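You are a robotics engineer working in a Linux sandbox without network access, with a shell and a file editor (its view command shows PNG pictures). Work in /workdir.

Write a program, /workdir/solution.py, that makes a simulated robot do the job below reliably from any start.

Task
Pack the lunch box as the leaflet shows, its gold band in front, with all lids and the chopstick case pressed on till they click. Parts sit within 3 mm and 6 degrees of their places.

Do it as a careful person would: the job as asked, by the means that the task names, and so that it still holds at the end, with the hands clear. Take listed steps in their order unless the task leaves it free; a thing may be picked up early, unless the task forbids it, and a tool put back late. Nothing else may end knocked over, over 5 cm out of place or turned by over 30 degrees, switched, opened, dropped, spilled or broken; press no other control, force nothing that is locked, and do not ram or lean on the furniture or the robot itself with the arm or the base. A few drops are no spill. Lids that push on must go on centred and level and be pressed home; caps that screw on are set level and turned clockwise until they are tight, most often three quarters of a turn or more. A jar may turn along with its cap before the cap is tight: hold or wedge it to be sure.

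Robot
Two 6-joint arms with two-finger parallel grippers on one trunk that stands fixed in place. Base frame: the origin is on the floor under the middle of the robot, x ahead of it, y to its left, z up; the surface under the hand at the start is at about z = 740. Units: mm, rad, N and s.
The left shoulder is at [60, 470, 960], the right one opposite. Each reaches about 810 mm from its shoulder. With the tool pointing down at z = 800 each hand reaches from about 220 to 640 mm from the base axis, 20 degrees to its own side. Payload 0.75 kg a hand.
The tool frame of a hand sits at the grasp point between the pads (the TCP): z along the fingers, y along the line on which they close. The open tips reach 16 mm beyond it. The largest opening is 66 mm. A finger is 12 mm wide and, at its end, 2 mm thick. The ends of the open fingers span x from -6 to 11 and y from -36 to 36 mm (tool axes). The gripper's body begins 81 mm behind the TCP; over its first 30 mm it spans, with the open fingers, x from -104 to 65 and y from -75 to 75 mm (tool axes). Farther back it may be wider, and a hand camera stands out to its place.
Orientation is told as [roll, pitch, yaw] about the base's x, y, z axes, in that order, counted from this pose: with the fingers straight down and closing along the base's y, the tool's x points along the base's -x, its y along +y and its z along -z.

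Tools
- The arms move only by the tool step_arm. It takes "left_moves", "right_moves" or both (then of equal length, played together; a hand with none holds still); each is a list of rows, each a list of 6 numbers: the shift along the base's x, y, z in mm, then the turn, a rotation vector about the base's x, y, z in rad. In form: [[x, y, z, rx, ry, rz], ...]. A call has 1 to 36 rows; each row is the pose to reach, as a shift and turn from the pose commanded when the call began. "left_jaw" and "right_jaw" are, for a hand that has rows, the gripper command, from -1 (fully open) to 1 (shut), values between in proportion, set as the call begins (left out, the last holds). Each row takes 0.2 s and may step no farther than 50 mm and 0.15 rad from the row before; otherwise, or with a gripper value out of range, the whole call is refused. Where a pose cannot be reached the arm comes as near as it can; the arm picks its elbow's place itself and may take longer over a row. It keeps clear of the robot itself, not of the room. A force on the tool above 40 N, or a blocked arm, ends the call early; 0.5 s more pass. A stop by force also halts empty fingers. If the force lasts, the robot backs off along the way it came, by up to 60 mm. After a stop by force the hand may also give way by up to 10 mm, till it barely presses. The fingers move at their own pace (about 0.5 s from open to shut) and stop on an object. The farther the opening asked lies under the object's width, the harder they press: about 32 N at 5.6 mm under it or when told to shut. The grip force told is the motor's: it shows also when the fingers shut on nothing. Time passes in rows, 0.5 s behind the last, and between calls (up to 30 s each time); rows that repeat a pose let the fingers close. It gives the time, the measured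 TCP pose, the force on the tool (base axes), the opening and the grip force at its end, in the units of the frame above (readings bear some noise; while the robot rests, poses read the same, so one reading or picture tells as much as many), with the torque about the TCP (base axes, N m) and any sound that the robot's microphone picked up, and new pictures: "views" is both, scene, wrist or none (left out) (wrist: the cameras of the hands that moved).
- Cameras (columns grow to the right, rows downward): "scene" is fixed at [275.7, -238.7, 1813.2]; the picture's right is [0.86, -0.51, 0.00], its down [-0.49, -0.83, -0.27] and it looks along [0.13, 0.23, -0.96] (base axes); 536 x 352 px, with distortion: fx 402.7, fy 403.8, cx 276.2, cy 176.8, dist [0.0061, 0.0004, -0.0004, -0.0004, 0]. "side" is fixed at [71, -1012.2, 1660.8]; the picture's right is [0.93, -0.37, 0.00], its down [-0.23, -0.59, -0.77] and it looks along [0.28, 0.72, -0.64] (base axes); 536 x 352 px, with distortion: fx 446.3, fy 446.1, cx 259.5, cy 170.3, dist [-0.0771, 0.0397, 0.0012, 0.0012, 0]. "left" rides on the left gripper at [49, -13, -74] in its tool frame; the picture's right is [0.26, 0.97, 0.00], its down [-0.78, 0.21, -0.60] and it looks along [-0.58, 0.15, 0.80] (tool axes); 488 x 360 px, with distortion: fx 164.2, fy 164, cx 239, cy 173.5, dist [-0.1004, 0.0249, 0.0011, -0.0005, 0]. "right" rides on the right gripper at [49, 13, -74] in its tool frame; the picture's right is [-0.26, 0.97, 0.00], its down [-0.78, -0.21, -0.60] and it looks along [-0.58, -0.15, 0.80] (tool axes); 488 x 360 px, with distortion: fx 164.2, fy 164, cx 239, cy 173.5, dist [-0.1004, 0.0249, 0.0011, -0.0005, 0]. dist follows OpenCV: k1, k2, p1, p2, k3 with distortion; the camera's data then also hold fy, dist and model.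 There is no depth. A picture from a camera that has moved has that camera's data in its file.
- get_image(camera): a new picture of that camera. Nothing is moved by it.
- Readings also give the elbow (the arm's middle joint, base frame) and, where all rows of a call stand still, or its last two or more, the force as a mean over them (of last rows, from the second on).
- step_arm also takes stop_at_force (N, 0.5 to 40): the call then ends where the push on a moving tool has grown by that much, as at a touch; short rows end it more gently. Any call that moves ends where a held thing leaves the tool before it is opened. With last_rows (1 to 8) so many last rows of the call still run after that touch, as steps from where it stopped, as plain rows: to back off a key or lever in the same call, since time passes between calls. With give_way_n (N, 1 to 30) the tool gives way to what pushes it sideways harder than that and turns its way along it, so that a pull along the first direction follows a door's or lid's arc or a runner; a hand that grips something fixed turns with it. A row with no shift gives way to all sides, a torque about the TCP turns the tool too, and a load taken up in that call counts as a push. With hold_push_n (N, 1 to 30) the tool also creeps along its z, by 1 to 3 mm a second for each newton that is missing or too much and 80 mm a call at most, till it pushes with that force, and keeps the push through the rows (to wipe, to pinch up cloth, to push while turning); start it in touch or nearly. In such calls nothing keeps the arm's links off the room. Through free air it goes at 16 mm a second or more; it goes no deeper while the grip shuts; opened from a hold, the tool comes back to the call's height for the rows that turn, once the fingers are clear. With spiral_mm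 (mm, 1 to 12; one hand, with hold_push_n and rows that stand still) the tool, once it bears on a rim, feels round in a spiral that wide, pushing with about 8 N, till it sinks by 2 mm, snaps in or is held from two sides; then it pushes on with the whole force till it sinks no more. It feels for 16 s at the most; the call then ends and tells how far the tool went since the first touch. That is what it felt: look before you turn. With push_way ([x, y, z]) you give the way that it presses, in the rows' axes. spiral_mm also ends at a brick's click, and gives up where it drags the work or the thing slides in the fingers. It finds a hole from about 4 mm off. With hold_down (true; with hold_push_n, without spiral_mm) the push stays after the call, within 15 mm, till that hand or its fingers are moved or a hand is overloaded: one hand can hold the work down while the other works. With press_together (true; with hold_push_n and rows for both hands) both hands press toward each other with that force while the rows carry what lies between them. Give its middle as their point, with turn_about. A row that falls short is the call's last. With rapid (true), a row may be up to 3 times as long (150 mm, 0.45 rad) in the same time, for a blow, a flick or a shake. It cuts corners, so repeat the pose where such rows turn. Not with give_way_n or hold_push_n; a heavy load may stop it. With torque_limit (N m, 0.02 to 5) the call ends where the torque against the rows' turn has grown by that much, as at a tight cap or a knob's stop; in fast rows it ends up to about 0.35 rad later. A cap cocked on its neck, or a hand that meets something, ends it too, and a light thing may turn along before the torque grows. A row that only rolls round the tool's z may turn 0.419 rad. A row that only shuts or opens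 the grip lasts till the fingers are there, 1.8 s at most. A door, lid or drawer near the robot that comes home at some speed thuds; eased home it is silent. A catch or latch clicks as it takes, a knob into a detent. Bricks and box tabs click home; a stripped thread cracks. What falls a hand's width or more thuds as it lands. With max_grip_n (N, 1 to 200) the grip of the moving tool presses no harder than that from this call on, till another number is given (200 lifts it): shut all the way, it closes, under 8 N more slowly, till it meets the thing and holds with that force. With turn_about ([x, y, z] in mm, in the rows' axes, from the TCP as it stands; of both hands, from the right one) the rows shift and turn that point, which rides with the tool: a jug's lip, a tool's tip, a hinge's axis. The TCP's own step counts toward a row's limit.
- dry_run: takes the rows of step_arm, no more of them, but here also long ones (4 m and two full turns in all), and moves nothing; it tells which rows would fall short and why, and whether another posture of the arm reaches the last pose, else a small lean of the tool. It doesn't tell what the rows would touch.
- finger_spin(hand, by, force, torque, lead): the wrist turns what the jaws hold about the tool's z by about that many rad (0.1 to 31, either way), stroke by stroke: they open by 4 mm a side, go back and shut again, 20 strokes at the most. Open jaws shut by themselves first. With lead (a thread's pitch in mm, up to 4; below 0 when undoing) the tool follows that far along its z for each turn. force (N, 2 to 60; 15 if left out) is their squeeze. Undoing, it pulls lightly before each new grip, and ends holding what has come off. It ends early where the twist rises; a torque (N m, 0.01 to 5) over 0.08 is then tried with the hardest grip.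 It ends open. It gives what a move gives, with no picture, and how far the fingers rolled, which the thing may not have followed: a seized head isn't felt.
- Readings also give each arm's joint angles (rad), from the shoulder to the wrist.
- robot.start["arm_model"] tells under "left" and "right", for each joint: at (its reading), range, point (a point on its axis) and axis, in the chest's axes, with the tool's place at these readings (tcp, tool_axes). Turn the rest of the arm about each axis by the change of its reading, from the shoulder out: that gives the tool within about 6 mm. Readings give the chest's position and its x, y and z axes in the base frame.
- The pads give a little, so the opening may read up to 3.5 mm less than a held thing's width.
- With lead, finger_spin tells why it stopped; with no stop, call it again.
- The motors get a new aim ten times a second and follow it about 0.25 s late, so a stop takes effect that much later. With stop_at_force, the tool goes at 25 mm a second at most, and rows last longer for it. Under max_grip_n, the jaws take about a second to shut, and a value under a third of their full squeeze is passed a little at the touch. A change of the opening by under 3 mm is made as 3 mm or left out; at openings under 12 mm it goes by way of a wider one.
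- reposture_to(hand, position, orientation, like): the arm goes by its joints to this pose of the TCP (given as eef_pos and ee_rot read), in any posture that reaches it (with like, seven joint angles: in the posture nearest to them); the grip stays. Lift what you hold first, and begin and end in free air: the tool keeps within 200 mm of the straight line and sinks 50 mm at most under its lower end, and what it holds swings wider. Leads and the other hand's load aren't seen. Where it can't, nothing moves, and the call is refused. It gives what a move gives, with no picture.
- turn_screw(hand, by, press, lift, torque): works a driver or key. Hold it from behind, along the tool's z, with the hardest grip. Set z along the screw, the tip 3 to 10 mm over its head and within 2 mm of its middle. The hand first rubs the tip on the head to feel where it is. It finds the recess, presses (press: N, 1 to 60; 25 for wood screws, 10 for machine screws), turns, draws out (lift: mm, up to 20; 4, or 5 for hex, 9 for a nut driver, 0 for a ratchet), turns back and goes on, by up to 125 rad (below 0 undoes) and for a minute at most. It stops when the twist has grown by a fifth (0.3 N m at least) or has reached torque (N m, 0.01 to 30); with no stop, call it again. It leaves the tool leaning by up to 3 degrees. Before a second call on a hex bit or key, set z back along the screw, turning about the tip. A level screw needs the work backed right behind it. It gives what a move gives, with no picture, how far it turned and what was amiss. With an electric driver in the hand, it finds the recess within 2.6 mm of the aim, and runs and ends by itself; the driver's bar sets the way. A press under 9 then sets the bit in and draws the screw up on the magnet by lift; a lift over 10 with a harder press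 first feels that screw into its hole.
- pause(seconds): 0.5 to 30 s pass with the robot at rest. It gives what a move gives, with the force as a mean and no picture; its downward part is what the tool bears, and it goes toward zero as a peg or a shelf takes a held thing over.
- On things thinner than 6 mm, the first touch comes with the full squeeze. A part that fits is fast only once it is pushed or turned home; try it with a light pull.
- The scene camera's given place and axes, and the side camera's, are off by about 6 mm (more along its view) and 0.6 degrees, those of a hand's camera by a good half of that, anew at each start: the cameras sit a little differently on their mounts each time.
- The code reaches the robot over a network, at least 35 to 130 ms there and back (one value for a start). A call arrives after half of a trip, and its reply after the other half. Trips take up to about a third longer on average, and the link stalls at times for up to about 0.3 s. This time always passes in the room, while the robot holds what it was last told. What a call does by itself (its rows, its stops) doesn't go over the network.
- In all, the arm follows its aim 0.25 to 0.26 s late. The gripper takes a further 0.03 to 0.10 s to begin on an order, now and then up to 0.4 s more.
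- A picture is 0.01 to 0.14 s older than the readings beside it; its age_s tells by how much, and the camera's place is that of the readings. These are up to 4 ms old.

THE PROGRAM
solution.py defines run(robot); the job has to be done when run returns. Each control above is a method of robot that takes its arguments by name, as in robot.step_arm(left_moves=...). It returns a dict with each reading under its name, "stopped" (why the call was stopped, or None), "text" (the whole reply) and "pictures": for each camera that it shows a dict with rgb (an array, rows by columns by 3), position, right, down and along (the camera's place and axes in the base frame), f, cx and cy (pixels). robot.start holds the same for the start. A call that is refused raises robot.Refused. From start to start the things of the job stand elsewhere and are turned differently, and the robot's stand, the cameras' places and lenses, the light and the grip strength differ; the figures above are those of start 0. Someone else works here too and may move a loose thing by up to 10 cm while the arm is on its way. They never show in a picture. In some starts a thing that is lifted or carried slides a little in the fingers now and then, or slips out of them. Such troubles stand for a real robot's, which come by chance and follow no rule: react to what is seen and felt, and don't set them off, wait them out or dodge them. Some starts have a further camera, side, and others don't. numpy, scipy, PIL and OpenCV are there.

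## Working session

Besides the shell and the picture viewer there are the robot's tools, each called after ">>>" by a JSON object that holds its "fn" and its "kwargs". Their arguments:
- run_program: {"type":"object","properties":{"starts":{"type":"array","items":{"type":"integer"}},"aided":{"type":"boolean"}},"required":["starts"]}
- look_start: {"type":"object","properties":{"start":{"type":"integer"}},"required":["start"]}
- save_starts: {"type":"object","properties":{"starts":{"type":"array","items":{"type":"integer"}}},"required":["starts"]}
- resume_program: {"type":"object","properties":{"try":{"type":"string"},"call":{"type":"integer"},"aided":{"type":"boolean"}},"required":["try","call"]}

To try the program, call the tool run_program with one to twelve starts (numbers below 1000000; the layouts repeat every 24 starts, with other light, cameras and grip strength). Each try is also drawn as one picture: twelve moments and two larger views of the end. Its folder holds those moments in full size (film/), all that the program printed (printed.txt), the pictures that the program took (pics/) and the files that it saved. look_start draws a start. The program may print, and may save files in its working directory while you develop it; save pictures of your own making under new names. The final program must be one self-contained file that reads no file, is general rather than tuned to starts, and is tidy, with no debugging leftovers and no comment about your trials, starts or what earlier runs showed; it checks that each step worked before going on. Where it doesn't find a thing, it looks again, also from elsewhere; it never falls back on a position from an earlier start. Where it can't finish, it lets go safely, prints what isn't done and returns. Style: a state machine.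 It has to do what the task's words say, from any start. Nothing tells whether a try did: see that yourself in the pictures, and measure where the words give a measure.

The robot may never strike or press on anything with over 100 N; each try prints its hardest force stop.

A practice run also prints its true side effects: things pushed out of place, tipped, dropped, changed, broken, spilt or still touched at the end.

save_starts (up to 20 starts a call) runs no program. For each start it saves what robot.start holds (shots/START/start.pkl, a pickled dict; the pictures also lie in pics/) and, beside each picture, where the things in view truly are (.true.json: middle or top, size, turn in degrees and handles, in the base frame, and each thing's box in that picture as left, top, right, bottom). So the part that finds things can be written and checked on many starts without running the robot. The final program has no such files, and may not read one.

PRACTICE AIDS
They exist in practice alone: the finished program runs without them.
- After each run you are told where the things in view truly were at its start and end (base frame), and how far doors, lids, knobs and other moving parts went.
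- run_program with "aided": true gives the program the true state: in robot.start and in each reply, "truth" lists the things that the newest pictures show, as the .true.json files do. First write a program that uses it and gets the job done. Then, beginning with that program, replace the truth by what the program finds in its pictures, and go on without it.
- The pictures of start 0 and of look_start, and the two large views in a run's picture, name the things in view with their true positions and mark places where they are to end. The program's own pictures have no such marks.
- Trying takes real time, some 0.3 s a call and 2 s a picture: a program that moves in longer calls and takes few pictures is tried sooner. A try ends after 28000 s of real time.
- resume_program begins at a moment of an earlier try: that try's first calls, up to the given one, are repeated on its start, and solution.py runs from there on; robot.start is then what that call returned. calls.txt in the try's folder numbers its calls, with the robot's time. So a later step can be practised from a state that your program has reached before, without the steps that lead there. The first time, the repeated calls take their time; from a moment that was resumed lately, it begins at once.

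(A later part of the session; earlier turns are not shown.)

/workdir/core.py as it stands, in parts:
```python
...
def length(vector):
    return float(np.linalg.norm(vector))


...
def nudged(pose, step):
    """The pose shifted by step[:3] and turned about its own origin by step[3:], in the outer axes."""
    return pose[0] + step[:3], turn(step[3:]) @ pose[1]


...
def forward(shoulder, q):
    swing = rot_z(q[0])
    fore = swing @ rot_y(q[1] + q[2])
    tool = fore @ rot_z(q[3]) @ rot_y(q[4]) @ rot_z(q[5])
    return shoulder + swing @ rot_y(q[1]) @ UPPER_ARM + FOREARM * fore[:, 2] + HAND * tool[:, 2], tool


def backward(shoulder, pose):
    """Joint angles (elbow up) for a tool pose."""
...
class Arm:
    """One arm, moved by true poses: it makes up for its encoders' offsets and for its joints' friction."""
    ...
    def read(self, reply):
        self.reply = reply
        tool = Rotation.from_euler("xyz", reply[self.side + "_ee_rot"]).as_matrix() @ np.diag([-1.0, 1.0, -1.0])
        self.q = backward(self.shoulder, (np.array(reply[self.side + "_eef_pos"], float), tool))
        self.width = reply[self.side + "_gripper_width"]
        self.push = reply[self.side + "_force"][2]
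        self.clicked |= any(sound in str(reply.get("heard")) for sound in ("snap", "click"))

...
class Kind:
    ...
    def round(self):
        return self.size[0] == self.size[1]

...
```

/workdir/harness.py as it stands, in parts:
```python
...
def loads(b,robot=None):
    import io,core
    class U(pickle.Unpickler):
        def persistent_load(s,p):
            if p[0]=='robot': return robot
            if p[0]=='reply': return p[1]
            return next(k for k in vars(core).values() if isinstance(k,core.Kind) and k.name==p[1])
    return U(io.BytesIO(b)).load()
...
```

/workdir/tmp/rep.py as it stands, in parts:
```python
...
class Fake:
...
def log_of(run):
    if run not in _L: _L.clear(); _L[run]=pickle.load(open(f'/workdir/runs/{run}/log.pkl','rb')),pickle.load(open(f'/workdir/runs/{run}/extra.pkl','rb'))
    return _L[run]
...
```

```bash
cd /workdir/tmp; cat > nd.py <<'P'
from rep import *
from core import *
import re
R=[]
for run in '023_start17 024_start5 024_start18 024_start6'.split():
    L,X=log_of(run); S=X['states']
    ks=[int(m[1]) for l in open(f'../runs/{run}/dbg.txt') if (m:=re.match(r'\[(\d+) \S+\s+nudge',l))]
    for k in ks:
        n,kw,r=L[k+1]
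        if n!='step_arm' or 'max_grip_n' in kw: continue
        side='left' if 'left_moves' in kw else 'right'; rows=kw[side+'_moves']
        if len(rows)!=2 or length(np.array(rows[0])-rows[1])>1e-9 or length(rows[0][:3])>3.5 or length(rows[0][3:])<1e-4: continue
        st=[s for s in S if s[0]<=k][-1][1]
        a=Arm(Fake(L[0][2]),side); a.read(L[k][2]); q0=a.q; a.read(r); q1=a.q
        p=forward(a.shoulder,q0); dq=backward(a.shoulder,nudged(p,np.array(rows[0])))-q0
        if abs(dq[:3]).max()>1e-3: continue
        R.append((run,k,st,dq*1e3,(q1-q0)*1e3,forward(a.shoulder,q1)[0][2]-p[0][2]))
print(len(R))
last=None
for run,k,st,c,d,dz in R[:110]:
    print(('' if last==(run,k-1) else '\n'+st[:6]).ljust(7),'cmd',c[3:].round(0),'got',d.round(0),round(dz,1),end=' |'); last=(run,k)
P
python nd.py | sed 's/\. / /g; s/\.\]/]/g; s/  */ /g' | cut -c1-330
```

```text
374

take cmd [-2 -4 -1] got [ 0 5 1 -0 -1 -1] -3.1 | cmd [-2 -8 -0] got [-0 1 -1 -1 -7 -1] -0.1 |
take cmd [-2 -3 2] got [ 0 -0 1 -0 -1 0] -0.3 | cmd [-2 -3 2] got [ 1 5 1 -9 -10 15] -2.9 |
take cmd [-1 -3 -3] got [ 1 2 -1 -1 -4 -4] -0.6 |
take cmd [-6 -3 4] got [ 0 1 1 -1 -1 1] -0.4 | cmd [-5 -4 4] got [ -0 1 1 -2 -12 -3] -0.5 |
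take cmd [-4 -3 2] got [ -0 0 0 5 -2 -11] -0.2 | cmd [-7 -2 9] got [ 0 1 2 -1 -2 -1] -0.9 |
ease_i cmd [-4 -3 -1] got [ 0 3 -1 -1 0 1] -1.1 | cmd [-3 -4 -1] got [-0 1 -1 -1 -1 -4] -0.2 | cmd [-2 -3 1] got [ 0 -1 2 -2 -3 -1] -0.2 | cmd [-2 -3 2] got [ 0 1 -1 -3 -7 -1] -0.1 | cmd [-0 3 3] got [-1 -0 3 0 -5 1] -0.5 | cmd [0 3 1] got [ 1 -1 1 -2 -2 4] 0.0 |
ease_i cmd [ 9 -10 -26] got [ -4 1 -1 13 -4 -32] -0.3 | cmd [ 7 -6 -10] got [-1 -0 1 5 -4 -1] -0.1 | cmd [ 5 -4 -10] got [ -1 1 2 6 -14 -15] -1.0 | cmd [ 2 2 -1] got [-0 -1 2 2 -2 -2] 0.0 | cmd [ 2 2 -0] got [ 0 0 0 -0 -0 1] -0.1 | cmd [ 1 2 -1] got [ 0 1 -0 -0 -0 0] -0.2 |
ease_i cmd [-3 3 -0] got [-0 -0 7 -1 -5 -0] -1.8 | cmd [-2 -2 -1] got [ 0 -0 1 -0 -1 0] -0.2 | cmd [-2 -2 -1] got [ 0 3 -2 -9 -4 0] -1.2 | cmd [ 4 0 -1] got [ 1 0 1 -2 1 3] -0.2 | cmd [ 4 -1 -2] got [-0 2 -1 9 7 -5] -0.8 | cmd [-2 -7 1] got [-0 -1 0 1 -8 -2] 0.3 |
take cmd [-6 1 6] got [ 0 1 -1 -0 2 0] -0.2 | cmd [-6 0 6] got [ 0 2 1 -13 -2 10] -0.7 |
ease_i cmd [-6 -1 4] got [ 0 -0 6 -0 -6 0] -1.7 | cmd [-6 -3 4] got [ 0 -2 5 -10 -5 11] -0.2 | cmd [ 0 -3 -4] got [-0 3 -2 1 1 -4] -0.9 | cmd [ 0 -3 -1] got [-0 1 -3 -1 -3 -2] 0.2 | cmd [ 1 2 -0] got [ 0 1 -1 0 1 0] -0.1 | cmd [ 1 2 -0] got [ 0 -1 3 -0 -4 3] -0.4 |
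ease_i cmd [-3 0 1] got [-0 1 -1 1 1 -0] -0.5 | cmd [-3 -0 1] got [ 1 -0 2 -3 -3 3] -0.4 | cmd [-2 -1 0] got [ 0 0 0 -0 -0 0] -0.1 | cmd [-2 -1 0] got [ 0 -0 1 -0 -0 0] -0.1 | cmd [-2 -1 0] got [ 0 0 0 -0 -0 0] -0.1 | cmd [-2 -1 0] got [ 2 1 3 -7 -9 0] -1.1 |
take cmd [-8 3 -0] got [ 0 1 0 -7 -1 1] -0.4 | cmd [-4 3 -0] got [-1 -0 1 -7 0 -0] -0.2 |
ease_i cmd [-4 -1 2] got [ 0 0 0 0 -0 -2] -0.1 | cmd [-5 -1 4] got [ 0 0 -1 -0 0 0] -0.1 | cmd [-5 -1 4] got [ 4 0 0 -13 -3 19] -0.1 | cmd [-2 1 -3] got [-0 -0 1 1 -2 -6] -0.1 | cmd [-2 1 0] got [-0 -0 0 0 -0 -2] 0.0 | cmd [-2 1 2] got [ 0 1 -1 -1 3 -0] -0.0 |
take cmd [-4 -0 2] got [-0 3 1 0 -1 -3] -1.7 | cmd [-4 -3 3] got [ 1 0 2 -5 -3 2] -0.4 |
ease_i cmd [-3 4 2] got [ 0 0 -2 -0 12 0] 0.2 | cmd [-3 -2 2] got [-0 -0 0 -0 -0 -0] -0.1 | cmd [-2 -3 2] got [ 1 -1 1 -2 -2 2] 0.0 | cmd [-2 -2 2] got [0 0 0 0 0 0] 0.0 | cmd [-2 -2 2] got [-0 0 -1 0 0 -0] 0.0 | cmd [-2 -2 1] got [ 2 0 -0 -13 -8 11] 0.1 |
take cmd [ -2 -11 -1] got [ 1 2 -1 -0 -5 1] -0.8 | cmd [-3 -8 -0] got [ -1 -1 2 -0 -18 -4] 0.1 |
set_on cmd [-5 0 2] got [ 1 0 3 -0 -2 1] -1.1 | cmd [-6 -3 3] got [-0 2 -0 -1 -0 -2] -1.1 | cmd [-4 -4 4] got [-0 1 2 -5 -1 11] -0.7 | cmd [-1 -6 -4] got [ 0 4 -2 -3 -1 0] -1.3 | cmd [ 1 -5 -4] got [-0 0 -1 0 -6 -7] 0.1 |
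set_on cmd [-4 9 2] got [-0 0 0 0 -0 -0] -0.1 | cmd [-3 8 2] got [ 1 1 -1 -8 13 4] -0.2 |
press cmd [-4 -2 1] got [-1 6 -0 0 1 -1] -2.7 | cmd [-3 -5 1] got [-0 -0 1 -3 -2 2] -0.2 | cmd [-1 -5 -0] got [ 0 2 -1 -6 -11 5] -0.4 |
ease_i cmd [-3 -5 1] got [-0 1 -1 0 2 -0] 0.0 | cmd [-3 -5 1] got [ -0 0 -0 -1 -11 -1] -0.1 | cmd [-2 2 2] got [0 0 0 0 0 0] 0.0 | cmd [-2 2 2] got [ 0 -0 0 -1 3 2] 0.1 |
set_on cmd [-2 1 1] got [ 0 -0 5 -1 -4 1] -1.0 | cmd [-2 -2 1] got [-0 0 1 -0 -1 0] -0.3 | cmd [-2 -3 1] got [ 0 0 1 -3 -5 2] -0.3 |
set_on cmd [ 3 1 -2] got [ 0 0 -0 -0 -0 3] -0.2 | cmd [ 3 1 -4] got [ 0 -1 2 0 -3 0] -0.1 | cmd [ 3 1 -4] got [-3 -0 -0 7 1 -7] 0.0 |
press cmd [-6 1 2] got [ 0 1 3 -3 -3 -3] -0.9 | cmd [-5 -1 4] got [ 0 0 0 -1 0 -1] -0.2 | cmd [-5 -1 5] got [-0 1 0 -8 -0 4] -0.4 |
take cmd [-11 -0 4] got [ -0 2 2 -12 -1 1] -0.9 | cmd [-2 -3 3] got [-0 -0 1 -4 -3 5] -0.1 |
set_on cmd [-1 -1 -2] got [ 0 4 1 -0 2 -4] -2.3 | cmd [-2 -5 1] got [ 0 3 1 -2 0 1] -2.1 | cmd [-1 -8 1] got [ 0 2 -2 -3 -16 4] -0.6 | cmd [-0 5 -1] got [ 0 -0 5 1 -2 1] -1.2 | cmd [-1 2 -1] got [ 1 0 0 -3 1 1] -0.1 | cmd [-2 1 -1] got [-1 0 -0 2 1 -3] -0.1 |
press cmd [-1 -2 1] got [-0 -1 1 4 -6 -1] -0.1 | cmd [-4 1 1] got [ 0 1 0 -2 3 0] -0.7 | cmd [-3 -2 1] got [-0 0 0 -0 -0 -0] -0.2 |
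take cmd [-5 -4 2] got [ 0 2 -0 -2 -13 6] -0.5 | cmd [-3 4 -1] got [-0 -0 2 -3 5 -2] -0.3 |
take cmd [-4 -2 6] got [ 0 3 4 -10 -3 13] -2.8 | cmd [ 3 -5 -2] got [-0 5 -6 0 0 -0] -1.0 |
slot_i cmd [10 15 -7] got [ 0 2 1 -0 8 -1] -1.6 |
slot_i cmd [ 5 4 -5] got [ 0 -0 5 -2 -2 1] -1.1 |
slot_i cmd [ 1 -5 -1] got [-0 2 -5 1 4 -1] 0.1 | cmd [ 1 -5 -1] got [-2 -1 1 9 -3 -4] -0.0 | cmd [-2 -4 -0] got [ 1 2 -4 -1 -6 3] 0.3 |
take cmd [-4 -2 4] got [ 0 1 1 -4 -8 5] -0.9 |
slot_i cmd [15 -4 -0] got [ 0 2 -2 15 -4 3] -0.2 | cmd [ 8 -3 -2] got [ -2 -3 16 5 -11 -7] -3.0 | cmd [ 7 -5 -0] got [ -2 -1 8 5 -10 -0] -1.7 |
slot_i cmd [2 3 0] got [ -0 -5 14 2 -10 -3] -0.9 |
take cmd [-10 4 14] got [ 0 1 -0 -6 1 11] -0.1 | cmd [-6 3 6] got [ 1 -1 3 -22 -0 28] 0.0 |
ease_i cmd [-6 -3 1] got [ 0 4 -3 -9 3 2] -1.1 |
```

```bash
cd /workdir/tmp; cat > nd2.py <<'P'
from rep import *
from core import *
R=[]
for run in '022_start7 023_start17 024_start5 024_start18 024_start6'.split():
    L,X=log_of(run); S=X['states']
    for (c,n,b),(c2,n2,b2) in zip(S,S[1:]):
        if n=='set_down' and n2=='ease_in':
            a=harness.loads(b).arm; a2=harness.loads(b2).arm
            R.append(np.r_[(a.q-a.aim)*1e3,(a2.q-a2.aim)*1e3,a.trim[1]*1e3,a.trim[0]*1e3,a2.way,a.sign])
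R=np.array(R)
for s in (1,-1):
    r=R[R[:,-1]==s]; print(len(r))
    for i,n in enumerate('hover down trim+ trim- way'.split()): print(n,r[:,6*i:6*i+6].mean(0),r[:,6*i:6*i+6].std(0))
    for j in (0,3,5):
        for w in (1,-1):
            q=r[r[:,24+j]==w]; 
            if len(q): print(' joint',j,w,len(q),q[:,j].mean().round(1),q[:,6+j].mean().round(1))
P
python nd2.py
```

```text
30
hover [ 0.1  0.2  0.3 -0.2 -0.6 -0.1] [1.2 3.3 4.7 2.  3.6 3.1]
down [ 0.8 -0.1 -1.8  0.3  3.7  1.4] [0.8 3.4 6.3 2.5 5.8 3.4]
trim+ [-0.2 -2.8 -5.4 -0.4  0.  -0.2] [1.1 2.4 6.4 1.7 0.  2.5]
trim- [0.  0.  0.  0.2 4.2 0.6] [0.  0.  0.  2.7 3.5 2.4]
way [ 1.   1.   1.   0.6 -1.   1. ] [0.  0.  0.  0.8 0.  0. ]
 joint 0 1 30 0.1 0.8
 joint 3 1 24 -0.4 0.4
 joint 3 -1 6 0.6 0.1
 joint 5 1 30 -0.1 1.4
36
hover [ 0.5 -0.7  0.4 -0.8 -0.3  0.2] [1.3 2.3 3.1 2.4 3.4 3.7]
down [ 1.4  0.3 -1.8  0.1  3.7  1.7] [1.4 2.1 3.7 2.8 4.4 3.6]
trim+ [-0.9 -2.3 -0.2  0.9  0.  -0.4] [1.1 1.5 1.9 1.7 0.  2.5]
trim- [0.  0.  0.  0.1 2.4 0.2] [0.  0.  0.  0.5 2.1 1.3]
way [ 1.   1.   1.   0.7 -1.   0.8] [0.  0.  0.  0.7 0.  0.6]
 joint 0 1 36 0.5 1.4
 joint 3 1 31 -0.6 0.0
 joint 3 -1 5 -1.9 0.8
 joint 5 1 32 -0.0 1.7
 joint 5 -1 4 2.1 1.3
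```

```bash
cd /workdir/tmp; cat q2.py; for r in 024_start18 024_start5 024_start6; do for n in 0 1 2; do python q2.py $r $n 2>/dev/null | cut -c1-170; echo; done; done
```

```text
from rep import *
import re
run=sys.argv[1]
L,X=log_of(run)
S=X['states']
n=0
for k,(c,name,b) in enumerate(S):
    if name=='slot_in':
        n+=1
        if n>int(sys.argv[2]): break
        job=harness.loads(b); arm=job.arm; plan=job.plan; goal=job.goal; half=job.part.kind.size[0]/2
        print(job.part.kind.name,arm.side,'pad',C.apply(plan.grip,C.PAD),'tool x in part',plan.grip[1][:,0])
        for i in range(c,S[k+1][0]+1):
            r=L[i][2]
            if arm.side+'_eef_pos' not in r: continue
            arm.read(r); P=C.compose(C.inverse(goal),C.compose(arm.pose,C.inverse(plan.grip)))
            e=C.apply(P,[[-half,0,0],[half,0,0]])-[[-half,0,0],[half,0,0]]
            T={t['name']:t for t in r.get('truth',[])}; t=T.get(job.part.kind.name,{})
            print(i,e[0],e[1],'F',goal[1].T@r[arm.side+'_force'],'M',goal[1].T@r[arm.side+'_wrist_torque'],np.array(t.get('foot_top_z',[0,0]))-[744,790])

long divider left pad [80.  -0.  31.6] tool x in part [ 0.9 -0.  -0.4]
234 [ 0.1 -0.6 56.8] [ 0.1 -0.7 57.4] F [-1.3 -1.1  3. ] M [ 0.2 -0.2 -0.1] [57. 58.]
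235 [-4.4  0.9 79.6] [-5.4  0.3 59.2] F [-11.  -16.7  -2.5] M [ 0.2 -0.2 -0.2] [60. 79.]
236 [-3.4  0.8 78.5] [-4.4  0.2 58.1] F [-0.6 -1.2  3.9] M [ 0.2 -0.2 -0.1] [59. 78.]
237 [-2.1  0.3 63.2] [-3.1 -0.4 43.3] F [-0.3 -1.7  4.2] M [ 0.2 -0.2 -0.2] [44. 63.]
238 [ 0.1 -1.3 58.1] [-0.6 -0.9 40.6] F [-0.4 -0.9  1.9] M [ 0.  0. -0.] [41. 58.]
239 [ 0.8  2.1 54.7] [ 0.2  2.1 39.2] F [-1.6 -0.8  1.6] M [ 0.1  0.  -0. ] [40. 54.]
240 [ 0.5  3.  52.2] [ 0.   2.2 37.9] F [-3.4 -4.8  2.3] M [ 0.2 -0.  -0.1] [39. 52.]
241 [ 3.2  4.2 39.6] [ 3.2  4.  40.3] F [ 9.4 12.5  1.7] M [-0.2  0.2  0.1] [39. 41.]
242 [ 3.2  2.3 39.1] [ 3.2  1.8 40.2] F [ 8.7 11.2  1.9] M [ 0.3 -0.1 -0.1] [39. 41.]
243 [ 2.8  0.5 39.5] [ 2.8 -0.1 40.6] F [5.5 9.3 1.3] M [ 0.3 -0.1 -0.1] [39. 41.]
244 [ 0.9 -5.4 38.9] [ 0.9 -5.8 37. ] F [ 1.2 -0.4  7.6] M [ 0.1 -0.4 -0.2] [38. 38.]
245 [ 0.9 -5.4 38.9] [ 0.9 -5.8 37. ] F [1.2 0.5 8.6] M [ 0.1 -0.4 -0.2] [38. 38.]
247 [ 0.8 -5.2 39.6] [ 0.8 -5.8 36.9] F [ 1.6 -0.   9.5] M [-0.1 -0.4 -0.1] [38. 38.]
248 [ 0.7 -5.3 39.8] [ 0.7 -5.9 36.9] F [ 6.3  7.1 10.9] M [-0.3 -0.1 -0. ] [38. 38.]
249 [ 0.7 -5.6 40.1] [ 0.6 -6.  36.8] F [ 0.6 -2.  13.9] M [-0.1 -0.3 -0.1] [38. 38.]
250 [ 0.5 -6.  40.8] [ 0.5 -5.9 36.6] F [ 6.8  8.5 15.4] M [-0.4 -0.2  0. ] [38. 38.]
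251 [ 0.6 -6.1 41.5] [ 0.5 -5.9 36.3] F [-1.9 -7.1 18.6] M [ 0.1 -0.4 -0.2] [38. 38.]

long divider left pad [80.  -0.  31.6] tool x in part [ 0.9 -0.  -0.4]
234 [ 0.1 -0.6 56.8] [ 0.1 -0.7 57.4] F [-1.3 -1.1  3. ] M [ 0.2 -0.2 -0.1] [57. 58.]
235 [-4.4  0.9 79.6] [-5.4  0.3 59.2] F [-11.  -16.7  -2.5] M [ 0.2 -0.2 -0.2] [60. 79.]
236 [-3.4  0.8 78.5] [-4.4  0.2 58.1] F [-0.6 -1.2  3.9] M [ 0.2 -0.2 -0.1] [59. 78.]
237 [-2.1  0.3 63.2] [-3.1 -0.4 43.3] F [-0.3 -1.7  4.2] M [ 0.2 -0.2 -0.2] [44. 63.]
238 [ 0.1 -1.3 58.1] [-0.6 -0.9 40.6] F [-0.4 -0.9  1.9] M [ 0.  0. -0.] [41. 58.]
239 [ 0.8  2.1 54.7] [ 0.2  2.1 39.2] F [-1.6 -0.8  1.6] M [ 0.1  0.  -0. ] [40. 54.]
240 [ 0.5  3.  52.2] [ 0.   2.2 37.9] F [-3.4 -4.8  2.3] M [ 0.2 -0.  -0.1] [39. 52.]
241 [ 3.2  4.2 39.6] [ 3.2  4.  40.3] F [ 9.4 12.5  1.7] M [-0.2  0.2  0.1] [39. 41.]
242 [ 3.2  2.3 39.1] [ 3.2  1.8 40.2] F [ 8.7 11.2  1.9] M [ 0.3 -0.1 -0.1] [39. 41.]
243 [ 2.8  0.5 39.5] [ 2.8 -0.1 40.6] F [5.5 9.3 1.3] M [ 0.3 -0.1 -0.1] [39. 41.]
244 [ 0.9 -5.4 38.9] [ 0.9 -5.8 37. ] F [ 1.2 -0.4  7.6] M [ 0.1 -0.4 -0.2] [38. 38.]
245 [ 0.9 -5.4 38.9] [ 0.9 -5.8 37. ] F [1.2 0.5 8.6] M [ 0.1 -0.4 -0.2] [38. 38.]
247 [ 0.8 -5.2 39.6] [ 0.8 -5.8 36.9] F [ 1.6 -0.   9.5] M [-0.1 -0.4 -0.1] [38. 38.]
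248 [ 0.7 -5.3 39.8] [ 0.7 -5.9 36.9] F [ 6.3  7.1 10.9] M [-0.3 -0.1 -0. ] [38. 38.]
249 [ 0.7 -5.6 40.1] [ 0.6 -6.  36.8] F [ 0.6 -2.  13.9] M [-0.1 -0.3 -0.1] [38. 38.]
250 [ 0.5 -6.  40.8] [ 0.5 -5.9 36.6] F [ 6.8  8.5 15.4] M [-0.4 -0.2  0. ] [38. 38.]
251 [ 0.6 -6.1 41.5] [ 0.5 -5.9 36.3] F [-1.9 -7.1 18.6] M [ 0.1 -0.4 -0.2] [38. 38.]
long divider left pad [79.9 -0.1 31.6] tool x in part [ 0.9 -0.  -0.4]
264 [-0.3 -0.8 57.6] [-0.3 -0.  57.2] F [-0.5  0.7  2.6] M [-0.  -0.1 -0. ] [58. 58.]
265 [-2.9  1.  77.4] [-3.7 -0.  58.8] F [-10.9 -17.3  -3.5] M [ 0.2 -0.2 -0.2] [59. 78.]
266 [-3.8  1.1 79.3] [-4.8  0.2 59.2] F [-1.4 -1.5  3.4] M [ 0.2 -0.2 -0.2] [60. 80.]
267 [-2.6  0.5 60.7] [-3.5 -0.4 40.9] F [-1.2 -2.   2.8] M [ 0.3 -0.1 -0.2] [42. 61.]
268 [ 1.  -1.3 54.2] [ 0.4  0.2 38. ] F [3.5 6.3 1.2] M [-0.2  0.1  0.2] [39. 55.]
269 [ 2.6  2.  51.7] [ 2.1  1.8 37.6] F [ 8.8 12.6  0.9] M [-0.2  0.2  0.2] [38. 52.]
270 [ 2.6  2.9 50.7] [ 2.1  2.  37.2] F [0.5 4.  0.8] M [ 0.2 -0.  -0.1] [38. 51.]
271 [ 2.8  4.4 40.8] [ 2.8  3.6 40.9] F [ 7.6 13.6  1.1] M [-0.2  0.2  0.1] [41. 41.]
272 [ 1.8  2.4 40.4] [ 1.8  1.3 41. ] F [ 8.2 13.5  1.1] M [-0.2  0.2  0.1] [41. 42.]
273 [ 2.9 -0.4 38.7] [ 2.9 -0.  40.6] F [5.4 8.1 0.2] M [ 0.1  0.  -0. ] [39. 41.]
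274 [ 2.4 -0.  29.5] [ 2.4 -0.2 30.9] F [5.3 9.3 0.3] M [-0.3 -0.   0.1] [30. 32.]
275 [ 2.4 -0.  29.4] [ 2.4 -0.2 30.8] F [4.6 8.  1. ] M [-0.3 -0.   0.1] [30. 32.]
277 [ 2.6  0.9 27.1] [ 2.6  0.3 28.5] F [3.6 6.1 3.1] M [ 0.2 -0.2 -0.2] [27. 29.]
278 [ 1.2 -0.9 25.8] [ 1.2 -0.9 26. ] F [-0.6 -1.2  3. ] M [ 0.2 -0.2 -0.2] [26. 27.]
279 [ 1.  -0.8 22.7] [ 1.  -1.  22.7] F [-0.5 -0.8  3.9] M [ 0.2 -0.2 -0.1] [23. 23.]
280 [ 1.  -1.4 18.6] [ 1.  -1.1 18.6] F [-0.2 -0.2  4. ] M [ 0.2 -0.2 -0.2] [19. 19.]
281 [ 0.8 -0.9 15. ] [ 0.8 -1.  14.7] F [ 0.1 -0.5  3.6] M [ 0.2 -0.2 -0.2] [15. 15.]
282 [ 0.9 -0.5 10.7] [ 0.9 -0.9 10.5] F [-0.1 -1.   3.5] M [ 0.2 -0.2 -0.1] [11. 11.]
283 [ 1.  -0.6  6.7] [ 1.  -1.1  6.5] F [ 0.7 -0.2  3.9] M [ 0.2 -0.2 -0.1] [7. 7.]
284 [ 1.5 -0.4  0.4] [ 1.5 -0.6  0.8] F [4.  4.8 2.8] M [ 0.1 -0.2 -0.1] [1. 2.]
285 [ 0.9 -1.   0.1] [ 0.9 -1.  -0.2] F [-2.2 -2.4  3.1] M [ 0.2 -0.2 -0.1] [1. 1.]
286 [ 1.1  0.5 -1.6] [ 1.1  0.6 -1.3] F [5.8 8.5 2.4] M [-0.2  0.1  0.1] [0. 0.]
287 [ 1.5  0.4 19.6] [ 1.5  0.2 20. ] F [ -6.7 -10.1  -5.3] M [-0.1  0.2  0.1] [0. 0.]
288 [ 1.1  1.  47.8] [ 1.1  1.2 48.2] F [-1.9 -2.  -5.2] M [-0.2  0.1  0.1] [0. 0.]
289 [ 0.8  0.8 49.6] [ 0.8  0.5 50.4] F [ -7.7 -10.5  -3.4] M [ 0.3 -0.  -0.1] [0. 0.]


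long divider left pad [47.7  0.  31.6] tool x in part [ 1.  -0.  -0.2]
260 [ 0.7 -1.5 55.7] [ 0.7 -0.5 56.5] F [5.  1.9 2.2] M [-0.1  0.2  0. ] [56. 56.]
261 [-3.4  0.2 75.1] [-4.3 -0.8 55.6] F [-13.8  -7.2  -3. ] M [ 0.  -0.2  0. ] [56. 75.]
262 [-3.   0.7 78.1] [-3.9  0.7 58.2] F [-2.7 -1.1  2.3] M [ 0.1 -0.2  0. ] [58. 78.]
263 [-3.8 -0.5 64. ] [-4.7 -0.8 44.2] F [-1.  -0.6  3. ] M [ 0.1 -0.2 -0. ] [44. 64.]
264 [-1.8  0.7 60.9] [-2.5  0.5 43.1] F [1.6 1.6 1.3] M [-0.1  0.2  0.1] [43. 61.]
265 [ 2.   1.  56.5] [ 1.5  0.2 42.5] F [3.2 2.5 1.5] M [-0.   0.2  0. ] [42. 57.]
266 [ 2.8  1.3 55.2] [ 2.4  0.7 41.5] F [-6.5 -1.7  2.1] M [ 0.1 -0.1 -0. ] [41. 55.]
267 [ 3.4  1.4 43.8] [ 3.4  1.2 43.7] F [9.7 3.8 0.7] M [-0.1  0.2  0. ] [44. 44.]
268 [ 3.3  1.2 43.6] [ 3.3  1.  43.9] F [13.7  7.2  1.1] M [-0.1  0.2  0. ] [44. 44.]
269 [ 3.5  0.3 43.1] [ 3.5 -0.1 44. ] F [6.  2.7 1.6] M [ 0.2 -0.2  0. ] [44. 44.]
270 [ 1.5 -0.8 44.6] [ 1.5 -1.5 43.9] F [5.4 2.1 2.8] M [ 0.1 -0.2 -0. ] [44. 45.]
271 [-0.2 -0.4 31.6] [-0.2  0.3 29. ] F [-1.9 -0.8  3.5] M [ 0.  -0.2  0. ] [29. 32.]
272 [-0.1 -0.  31.4] [-0.1  0.6 28.9] F [-1.8  0.3  2.1] M [ 0.  -0.2 -0.1] [29. 32.]
274 [-0.1 -0.2 28.2] [-0.1  0.5 25.7] F [2.4 1.7 2. ] M [ 0.  -0.2 -0. ] [26. 28.]
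275 [-0.2 -0.  24.6] [-0.2 -0.5 22.1] F [1.1 1.2 4.1] M [ 0.1 -0.3  0. ] [22. 25.]
276 [-0.3 -0.4 21.8] [-0.3 -0.7 18.8] F [-1.1 -0.   3.4] M [ 0.  -0.2  0. ] [19. 22.]
277 [-0.2 -0.4 17.7] [-0.3 -0.5 14.8] F [-1.1 -1.   2.8] M [ 0.  -0.2  0. ] [15. 18.]
278 [-0.2 -0.3 14.9] [-0.2 -0.4 12.1] F [-0.3 -0.3  2.9] M [ 0.  -0.2 -0. ] [12. 15.]
279 [-0.  -0.7 10.3] [-0.  -0.6  7.2] F [-0.6 -0.5  2.9] M [ 0.  -0.2 -0. ] [ 7. 10.]
280 [ 0.2 -0.5  5.6] [ 0.2 -0.4  2.8] F [-0.4 -0.   2.9] M [ 0.  -0.2 -0. ] [3. 6.]
281 [ 0.6 -0.4  2.6] [ 0.6 -0.6 -0.2] F [5.6 2.7 5.5] M [ 0.  -0.4 -0. ] [0. 3.]
282 [-0.3 -0.9  2.5] [-0.3 -1.  -1. ] F [ 3.7  2.4 11.2] M [ 0.1 -0.5 -0. ] [0. 0.]
283 [-0.6  0.   2.9] [-0.6 -0.8 -0.8] F [-7.3 -2.8 -3.8] M [-0.1 -0.   0. ] [0. 0.]
284 [-1.   0.   3.3] [-1.1 -0.4 -0.7] F [-5.9 -3.2 -4.4] M [-0.1  0.1  0. ] [0. 0.]
285 [-1.2  2.5 23.7] [-1.2  1.3 20.7] F [-5.5 -2.5 -5.8] M [-0.   0.1  0. ] [0. 0.]
286 [-1.3  1.5 49.1] [-1.3  0.8 46. ] F [-2.5 -2.  -4.6] M [-0.   0.2  0. ] [0. 0.]
287 [-2.2  0.4 52. ] [-2.2 -0.4 48. ] F [-11.7  -6.2  -4.1] M [ 0.1 -0.2 -0. ] [0. 0.]

long divider left pad [47.7  0.  31.6] tool x in part [ 1.  -0.  -0.2]
260 [ 0.7 -1.5 55.7] [ 0.7 -0.5 56.5] F [5.  1.9 2.2] M [-0.1  0.2  0. ] [56. 56.]
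261 [-3.4  0.2 75.1] [-4.3 -0.8 55.6] F [-13.8  -7.2  -3. ] M [ 0.  -0.2  0. ] [56. 75.]
262 [-3.   0.7 78.1] [-3.9  0.7 58.2] F [-2.7 -1.1  2.3] M [ 0.1 -0.2  0. ] [58. 78.]
263 [-3.8 -0.5 64. ] [-4.7 -0.8 44.2] F [-1.  -0.6  3. ] M [ 0.1 -0.2 -0. ] [44. 64.]
264 [-1.8  0.7 60.9] [-2.5  0.5 43.1] F [1.6 1.6 1.3] M [-0.1  0.2  0.1] [43. 61.]
265 [ 2.   1.  56.5] [ 1.5  0.2 42.5] F [3.2 2.5 1.5] M [-0.   0.2  0. ] [42. 57.]
266 [ 2.8  1.3 55.2] [ 2.4  0.7 41.5] F [-6.5 -1.7  2.1] M [ 0.1 -0.1 -0. ] [41. 55.]
267 [ 3.4  1.4 43.8] [ 3.4  1.2 43.7] F [9.7 3.8 0.7] M [-0.1  0.2  0. ] [44. 44.]
268 [ 3.3  1.2 43.6] [ 3.3  1.  43.9] F [13.7  7.2  1.1] M [-0.1  0.2  0. ] [44. 44.]
269 [ 3.5  0.3 43.1] [ 3.5 -0.1 44. ] F [6.  2.7 1.6] M [ 0.2 -0.2  0. ] [44. 44.]
270 [ 1.5 -0.8 44.6] [ 1.5 -1.5 43.9] F [5.4 2.1 2.8] M [ 0.1 -0.2 -0. ] [44. 45.]
271 [-0.2 -0.4 31.6] [-0.2  0.3 29. ] F [-1.9 -0.8  3.5] M [ 0.  -0.2  0. ] [29. 32.]
272 [-0.1 -0.  31.4] [-0.1  0.6 28.9] F [-1.8  0.3  2.1] M [ 0.  -0.2 -0.1] [29. 32.]
274 [-0.1 -0.2 28.2] [-0.1  0.5 25.7] F [2.4 1.7 2. ] M [ 0.  -0.2 -0. ] [26. 28.]
275 [-0.2 -0.  24.6] [-0.2 -0.5 22.1] F [1.1 1.2 4.1] M [ 0.1 -0.3  0. ] [22. 25.]
276 [-0.3 -0.4 21.8] [-0.3 -0.7 18.8] F [-1.1 -0.   3.4] M [ 0.  -0.2  0. ] [19. 22.]
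277 [-0.2 -0.4 17.7] [-0.3 -0.5 14.8] F [-1.1 -1.   2.8] M [ 0.  -0.2  0. ] [15. 18.]
278 [-0.2 -0.3 14.9] [-0.2 -0.4 12.1] F [-0.3 -0.3  2.9] M [ 0.  -0.2 -0. ] [12. 15.]
279 [-0.  -0.7 10.3] [-0.  -0.6  7.2] F [-0.6 -0.5  2.9] M [ 0.  -0.2 -0. ] [ 7. 10.]
280 [ 0.2 -0.5  5.6] [ 0.2 -0.4  2.8] F [-0.4 -0.   2.9] M [ 0.  -0.2 -0. ] [3. 6.]
281 [ 0.6 -0.4  2.6] [ 0.6 -0.6 -0.2] F [5.6 2.7 5.5] M [ 0.  -0.4 -0. ] [0. 3.]
282 [-0.3 -0.9  2.5] [-0.3 -1.  -1. ] F [ 3.7  2.4 11.2] M [ 0.1 -0.5 -0. ] [0. 0.]
283 [-0.6  0.   2.9] [-0.6 -0.8 -0.8] F [-7.3 -2.8 -3.8] M [-0.1 -0.   0. ] [0. 0.]
284 [-1.   0.   3.3] [-1.1 -0.4 -0.7] F [-5.9 -3.2 -4.4] M [-0.1  0.1  0. ] [0. 0.]
285 [-1.2  2.5 23.7] [-1.2  1.3 20.7] F [-5.5 -2.5 -5.8] M [-0.   0.1  0. ] [0. 0.]
286 [-1.3  1.5 49.1] [-1.3  0.8 46. ] F [-2.5 -2.  -4.6] M [-0.   0.2  0. ] [0. 0.]
287 [-2.2  0.4 52. ] [-2.2 -0.4 48. ] F [-11.7  -6.2  -4.1] M [ 0.1 -0.2 -0. ] [0. 0.]
short divider left pad [38.   0.  34.8] tool x in part [ 1.   0.  -0.3]
319 [ 0.7 -0.3 55.7] [ 0.7  0.2 56.3] F [-1.3  4.5  2.6] M [-0.2 -0.1  0.1] [56. 56.]
320 [ 4.  -0.5 56.1] [ 2.7  0.  76.3] F [-0.6  1.5  1.3] M [-0.2 -0.   0.1] [56. 76.]
321 [ 3.6 -1.8 54.5] [ 2.4 -1.4 74.6] F [ 2.7 -9.5  0.5] M [-0.  0. -0.] [55. 74.]
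322 [ 4.7  1.  61.6] [ 3.6  0.5 81.2] F [-0.2  1.6  3.1] M [-0.2 -0.1  0. ] [61. 81.]
323 [ 4.8 -0.3 56.6] [ 3.5  0.1 77.1] F [-1.1 -0.1  2.3] M [-0.2  0.   0. ] [56. 76.]
324 [ 3.6 -0.  41.2] [ 2.4  0.3 61.4] F [-0.9  6.4  2.5] M [-0.2 -0.1  0. ] [41. 61.]
325 [-0.5  0.1 42.6] [-1.5 -0.2 60.3] F [-1.8  7.4  0.7] M [-0.2 -0.2  0.1] [43. 60.]
326 [-0.5 -1.4 39.9] [-1.4 -1.  57.1] F [ 1.2 -0.8 -1.5] M [ 0.1 -0.1 -0.1] [40. 56.]
327 [-0.5 -0.3 38.8] [-1.4 -0.6 55.1] F [-2.7 13.2  0.7] M [-0.2 -0.2  0.1] [39. 55.]
328 [-1.5  1.1 44.5] [-1.5  1.  45.1] F [-3.8 13.2 -3. ] M [ 0.  -0.1 -0. ] [44. 45.]
329 [-1.5  0.7 43.8] [-1.5  0.5 44.1] F [-6.4 23.5 -2.3] M [-0.1 -0.1  0. ] [44. 44.]
330 [-1.4  0.8 27.7] [-1.5  0.  27.1] F [-1.9  8.2  1.2] M [-0.2 -0.1  0.1] [27. 27.]
331 [-1.3  0.1 28.2] [-1.3 -0.8 27.7] F [  4.3 -15.5   1.1] M [ 0.2  0.1 -0.1] [27. 28.]
333 [-1.6  0.9 28.1] [-1.7  0.  27.5] F [-0.5  4.2  2.4] M [-0.2 -0.   0.1] [27. 28.]
334 [-1.5  1.4 25.9] [-1.5  0.6 25.3] F [-0.   1.2  3.6] M [-0.2 -0.1  0.1] [25. 26.]
335 [-1.6  1.  23.3] [-1.6  0.3 22.7] F [ 0.4 -0.1  4.3] M [-0.2 -0.1  0.1] [23. 23.]
336 [-1.1 -0.2 17. ] [-1.1 -1.2 16.7] F [ 0.8 -3.1  2.6] M [-0.2 -0.   0.1] [16. 16.]
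337 [-1.  -0.3 12.3] [-1.  -1.2 12.1] F [ 3.3 -9.3  2.7] M [-0.2  0.   0.1] [12. 12.]
338 [-0.8 -0.   7. ] [-0.8 -1.   6.8] F [  4.1 -14.6   1.6] M [-0.1 -0.1  0.1] [6. 6.]
339 [-1.5  1.   4. ] [-1.5  0.1  3.6] F [-0.2  2.8  2.1] M [-0.1 -0.1  0.1] [3. 3.]
340 [-1.6  1.   2.3] [-1.6  0.3  1.9] F [0.4 1.7 2.5] M [-0.2 -0.1  0.1] [2. 2.]
341 [-1.8  1.1  1.2] [-1.8  0.2  0.2] F [  3.3 -13.9   5.6] M [ 0.2 -0.3 -0. ] [0. 1.]
342 [-1.9  1.   2. ] [-1.9  0.3  0.3] F [-3.3  8.5 -4.7] M [ 0.1 -0.1 -0. ] [0. 2.]
343 [-1.8  1.1  5.4] [-1.8  0.9  3.7] F [ 1.2 -2.6 -2.8] M [ 0.2 -0.  -0. ] [0. 0.]
344 [-2.3  1.3 27.2] [-2.3  1.  24.8] F [-4.6 22.  -2.8] M [-0.2  0.   0.1] [0. 0.]
345 [-2.5 -1.  46.7] [-2.5 -0.9 44.1] F [-1.3  3.6 -6.5] M [ 0.2  0.  -0. ] [0. 0.]
346 [-2.2  0.5 50.1] [-2.2 -0.2 47.2] F [-2.  10.8 -4.1] M [-0.  -0.1  0. ] [0. 0.]


long divider left pad [80.  -0.1 33.9] tool x in part [ 1.   0.  -0.2]
276 [-0.1 -0.6 56.9] [-0.1 -0.2 56.8] F [-1.6 -1.4  3.4] M [ 0.  -0.2 -0.1] [56. 56.]
277 [-1.8 -0.6 74.8] [-2.6  0.2 56.5] F [-12.3 -10.2  -2.7] M [ 0.1 -0.3 -0.1] [56. 74.]
278 [-2.3 -1.3 77. ] [-3.2 -0.3 57.2] F [-1.9 -1.   2.9] M [ 0.1 -0.2 -0.1] [57. 76.]
279 [-2.2 -0.6 61.6] [-3.   0.5 42.1] F [1.1 1.3 2.6] M [ 0.  -0.1 -0.1] [42. 61.]
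280 [ 0.2  1.5 58.3] [-0.4 -0.  41.5] F [3.6 4.  1. ] M [-0.1  0.2  0.1] [41. 57.]
281 [ 0.3  1.6 57.8] [-0.4  0.3 41.3] F [-3.4 -2.3  2.3] M [ 0.1  0.1 -0. ] [41. 57.]
282 [ 2.6  2.5 53. ] [ 2.3  1.9 40.5] F [-1.4 -0.   0.7] M [-0.   0.1  0. ] [40. 52.]
283 [ 3.9  1.  43.2] [ 3.8  1.4 44. ] F [9.8 7.1 0.1] M [-0.1  0.2  0.1] [42. 44.]
284 [ 2.2  0.2 43.5] [ 2.2  0.2 43.9] F [1.  0.6 1.6] M [ 0.2 -0.3  0.1] [43. 44.]
285 [ 2.4 -0.1 30.3] [ 2.4 -0.2 30.3] F [-1.6 -2.2  2.5] M [ 0.  -0.2 -0.1] [29. 30.]
286 [ 2.5 -0.2 29.6] [ 2.5  0.1 30. ] F [0.5 0.3 2.4] M [ 0.  -0.2 -0.1] [29. 30.]
288 [ 2.3 -0.2 26.4] [ 2.3  0.2 26.8] F [ 1.4 -0.3  3.4] M [ 0.  -0.3 -0.1] [25. 27.]
289 [ 1.6 -0.5 24.6] [ 1.6  0.7 24. ] F [-0.4 -1.   3.4] M [ 0.1 -0.3 -0.1] [24. 24.]
290 [ 1.7  1.1 21.6] [ 1.7  0.9 20.9] F [-2.  -1.4  2.8] M [ 0.1 -0.3 -0.1] [20. 20.]
291 [ 1.5  0.7 17.2] [ 1.5  0.5 16.2] F [-2.6 -2.2  3.5] M [ 0.1 -0.3 -0.1] [16. 16.]
292 [ 1.3  1.1 13. ] [ 1.3  0.6 12. ] F [-2.2 -2.   3.7] M [ 0.1 -0.2 -0.1] [12. 12.]
293 [1.4 0.6 8.6] [1.4 0.5 7.6] F [-1.  -1.4  2.5] M [ 0.1 -0.2 -0.1] [7. 8.]
294 [1.6 0.7 5.4] [1.6 0.7 4.4] F [-1.3 -2.1  2.8] M [ 0.1 -0.3 -0.1] [4. 4.]
295 [1.7 0.3 1.2] [1.7 0.4 0.2] F [-1.8 -1.9  5.4] M [ 0.1 -0.3 -0.1] [0. 0.]
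296 [ 1.4 -0.2  1.3] [ 1.4 -0.   0.1] F [0.5 0.  9.8] M [ 0.2 -0.5 -0.1] [0. 0.]
297 [ 1.2 -0.5  1.6] [ 1.2 -0.2 -0. ] F [ 4.1  0.6 13.7] M [ 0.2 -0.3 -0. ] [0. 0.]
298 [1.3 1.3 2.1] [1.3 0.1 0.7] F [-4.7 -4.7 -4.6] M [ 0.1 -0.1  0. ] [0. 1.]
299 [1.  1.  2.8] [1.  0.1 1.2] F [-8.5 -6.3 -4.8] M [ 0.1 -0.1 -0. ] [0. 0.]
300 [ 2.3  2.8 22.6] [ 2.3  0.8 22.4] F [-1.7 -1.5 -6.2] M [-0.1  0.2  0. ] [0. 0.]
301 [ 1.9  3.5 45.6] [ 1.9  0.8 45.2] F [-0.3 -0.4 -5.6] M [-0.1  0.2  0.1] [0. 0.]
302 [ 1.9  2.3 46.4] [ 1.9  1.2 46.1] F [-0.2 -1.  -5.5] M [-0.1  0.2  0. ] [0. 0.]

long divider left pad [80.  -0.1 33.9] tool x in part [ 1.   0.  -0.2]
276 [-0.1 -0.6 56.9] [-0.1 -0.2 56.8] F [-1.6 -1.4  3.4] M [ 0.  -0.2 -0.1] [56. 56.]
277 [-1.8 -0.6 74.8] [-2.6  0.2 56.5] F [-12.3 -10.2  -2.7] M [ 0.1 -0.3 -0.1] [56. 74.]
278 [-2.3 -1.3 77. ] [-3.2 -0.3 57.2] F [-1.9 -1.   2.9] M [ 0.1 -0.2 -0.1] [57. 76.]
279 [-2.2 -0.6 61.6] [-3.   0.5 42.1] F [1.1 1.3 2.6] M [ 0.  -0.1 -0.1] [42. 61.]
280 [ 0.2  1.5 58.3] [-0.4 -0.  41.5] F [3.6 4.  1. ] M [-0.1  0.2  0.1] [41. 57.]
281 [ 0.3  1.6 57.8] [-0.4  0.3 41.3] F [-3.4 -2.3  2.3] M [ 0.1  0.1 -0. ] [41. 57.]
282 [ 2.6  2.5 53. ] [ 2.3  1.9 40.5] F [-1.4 -0.   0.7] M [-0.   0.1  0. ] [40. 52.]
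283 [ 3.9  1.  43.2] [ 3.8  1.4 44. ] F [9.8 7.1 0.1] M [-0.1  0.2  0.1] [42. 44.]
284 [ 2.2  0.2 43.5] [ 2.2  0.2 43.9] F [1.  0.6 1.6] M [ 0.2 -0.3  0.1] [43. 44.]
285 [ 2.4 -0.1 30.3] [ 2.4 -0.2 30.3] F [-1.6 -2.2  2.5] M [ 0.  -0.2 -0.1] [29. 30.]
286 [ 2.5 -0.2 29.6] [ 2.5  0.1 30. ] F [0.5 0.3 2.4] M [ 0.  -0.2 -0.1] [29. 30.]
288 [ 2.3 -0.2 26.4] [ 2.3  0.2 26.8] F [ 1.4 -0.3  3.4] M [ 0.  -0.3 -0.1] [25. 27.]
289 [ 1.6 -0.5 24.6] [ 1.6  0.7 24. ] F [-0.4 -1.   3.4] M [ 0.1 -0.3 -0.1] [24. 24.]
290 [ 1.7  1.1 21.6] [ 1.7  0.9 20.9] F [-2.  -1.4  2.8] M [ 0.1 -0.3 -0.1] [20. 20.]
291 [ 1.5  0.7 17.2] [ 1.5  0.5 16.2] F [-2.6 -2.2  3.5] M [ 0.1 -0.3 -0.1] [16. 16.]
292 [ 1.3  1.1 13. ] [ 1.3  0.6 12. ] F [-2.2 -2.   3.7] M [ 0.1 -0.2 -0.1] [12. 12.]
293 [1.4 0.6 8.6] [1.4 0.5 7.6] F [-1.  -1.4  2.5] M [ 0.1 -0.2 -0.1] [7. 8.]
294 [1.6 0.7 5.4] [1.6 0.7 4.4] F [-1.3 -2.1  2.8] M [ 0.1 -0.3 -0.1] [4. 4.]
295 [1.7 0.3 1.2] [1.7 0.4 0.2] F [-1.8 -1.9  5.4] M [ 0.1 -0.3 -0.1] [0. 0.]
296 [ 1.4 -0.2  1.3] [ 1.4 -0.   0.1] F [0.5 0.  9.8] M [ 0.2 -0.5 -0.1] [0. 0.]
297 [ 1.2 -0.5  1.6] [ 1.2 -0.2 -0. ] F [ 4.1  0.6 13.7] M [ 0.2 -0.3 -0. ] [0. 0.]
298 [1.3 1.3 2.1] [1.3 0.1 0.7] F [-4.7 -4.7 -4.6] M [ 0.1 -0.1  0. ] [0. 1.]
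299 [1.  1.  2.8] [1.  0.1 1.2] F [-8.5 -6.3 -4.8] M [ 0.1 -0.1 -0. ] [0. 0.]
300 [ 2.3  2.8 22.6] [ 2.3  0.8 22.4] F [-1.7 -1.5 -6.2] M [-0.1  0.2  0. ] [0. 0.]
301 [ 1.9  3.5 45.6] [ 1.9  0.8 45.2] F [-0.3 -0.4 -5.6] M [-0.1  0.2  0.1] [0. 0.]
302 [ 1.9  2.3 46.4] [ 1.9  1.2 46.1] F [-0.2 -1.  -5.5] M [-0.1  0.2  0. ] [0. 0.]
short divider left pad [49.2  0.2 32.3] tool x in part [-1.   0.   0.3]
343 [-0.8  0.  55.4] [-0.8 -0.1 55.9] F [-1.4  3.   2.4] M [-0.2 -0.2  0.1] [55. 55.]
344 [-2.5 -0.2 76.9] [-3.7 -0.3 57.3] F [-7.  19.1 -3.6] M [-0.1 -0.1  0.1] [57. 76.]
345 [-3.9 -1.5 78.7] [-5.1 -0.8 58.5] F [-0.8  3.5  3.7] M [-0.2 -0.1  0.1] [58. 78.]
346 [-3.9 -0.2 77. ] [-5.1  0.  57.2] F [-1.3  0.6  2.8] M [-0.1 -0.1  0.1] [57. 76.]
347 [-2.   0.8 78.6] [-3.2  0.2 58.6] F [-0.6  1.9  4. ] M [-0.2 -0.1  0.1] [58. 78.]
348 [-1.8 -1.1 60.6] [-3.  -1.6 40.7] F [ 2.5 -8.3  2.2] M [-0.1 -0.1  0.1] [40. 60.]
349 [-1.  -1.5 58.6] [-2.  -1.3 40.1] F [ 1.3 -6.4  2. ] M [ 0.1  0.1 -0.1] [40. 58.]
350 [-1.2 -4.3 55.5] [-2.  -2.6 38.9] F [  4.1 -15.9  -0.3] M [ 0.2  0.1 -0.1] [38. 55.]
351 [-1.4 -3.3 53.2] [-2.1 -1.9 38.1] F [ 0.7 -4.1  2.2] M [-0.2  0.1  0.1] [38. 53.]
352 [-0.8 -4.2 42.2] [-0.8 -2.7 42.1] F [  5.6 -16.9  -0.2] M [ 0.2  0.2 -0.1] [42. 42.]
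353 [-0.6 -3.1 40.3] [-0.6 -2.9 41.9] F [  4.8 -16.9   0.7] M [-0.1  0.1 -0. ] [40. 41.]
354 [-0.7  0.7 39.7] [-0.7  0.8 41.8] F [  2.9 -11.2   0.3] M [ 0.2  0.2 -0.1] [40. 41.]
355 [ 0.7 -0.9 38.9] [ 0.6 -0.1 42.5] F [  4.6 -17.3  -0.9] M [ 0.2  0.2 -0.1] [39. 42.]
356 [ 1.8 -2.2 27. ] [ 1.8 -2.1 30.2] F [-3.2  5.3  1.9] M [-0.2 -0.2  0. ] [27. 30.]
357 [ 1.9 -2.3 26.8] [ 1.9 -2.2 30. ] F [-3.5  5.3  1.9] M [-0.1 -0.1  0. ] [27. 29.]
359 [ 1.9 -2.  24.5] [ 1.9 -2.  27.3] F [  3.3 -10.4   3.3] M [-0.1 -0.1  0. ] [25. 27.]
360 [ 1.9 -0.8 23.1] [ 1.8 -0.8 25.8] F [-1.2  1.5  4.1] M [-0.2 -0.1  0.1] [23. 25.]
361 [ 1.9 -0.9 19.2] [ 1.8 -0.8 21.9] F [-1.3  2.3  3.3] M [-0.2 -0.2  0.1] [20. 22.]
362 [ 1.8 -0.9 14.8] [ 1.8 -0.8 17.4] F [-1.   2.5  2.6] M [-0.2 -0.2  0.1] [15. 17.]
363 [ 1.9 -1.5  9.4] [ 1.9 -1.5 12. ] F [ 0.3 -6.1  3.3] M [-0.2 -0.1  0.1] [10. 12.]
364 [ 1.9 -1.4  5.6] [ 1.9 -1.   8.2] F [ 0.6 -4.2  2.5] M [-0.2 -0.1  0.1] [6. 8.]
365 [ 1.9 -1.6  1.7] [ 1.9 -1.1  4.5] F [ 1.  -4.8  2.9] M [-0.2 -0.1  0.1] [2. 4.]
366 [ 1.9 -0.6 -0.9] [ 1.9 -0.9  1.3] F [ 4.3 -9.7  4.4] M [-0.2  0.2  0.1] [0. 1.]
367 [ 1.7 -0.2 -0.9] [ 1.7 -0.8  0.7] F [-0.9  4.7  4. ] M [-0.1 -0.2  0. ] [0. 0.]
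368 [ 1.6 -1.2 -1.3] [ 1.6 -0.8  0.3] F [-1.5  4.5  1.7] M [-0.1 -0.1  0.1] [0. 0.]
369 [ 1.4 -1.1 21.1] [ 1.3 -2.2 22.3] F [-0.8  4.  -6.3] M [ 0.2  0.1 -0.1] [0. 0.]
370 [ 3.6 -0.7 44.5] [ 3.5 -1.3 47.3] F [-0.9  2.1 -5.6] M [ 0.2  0.1 -0.1] [0. 0.]
371 [ 2.7 -0.2 47.7] [ 2.6 -0.6 49.8] F [-3.3  9.7 -4.1] M [ 0.1 -0.1  0. ] [0. 0.]
```

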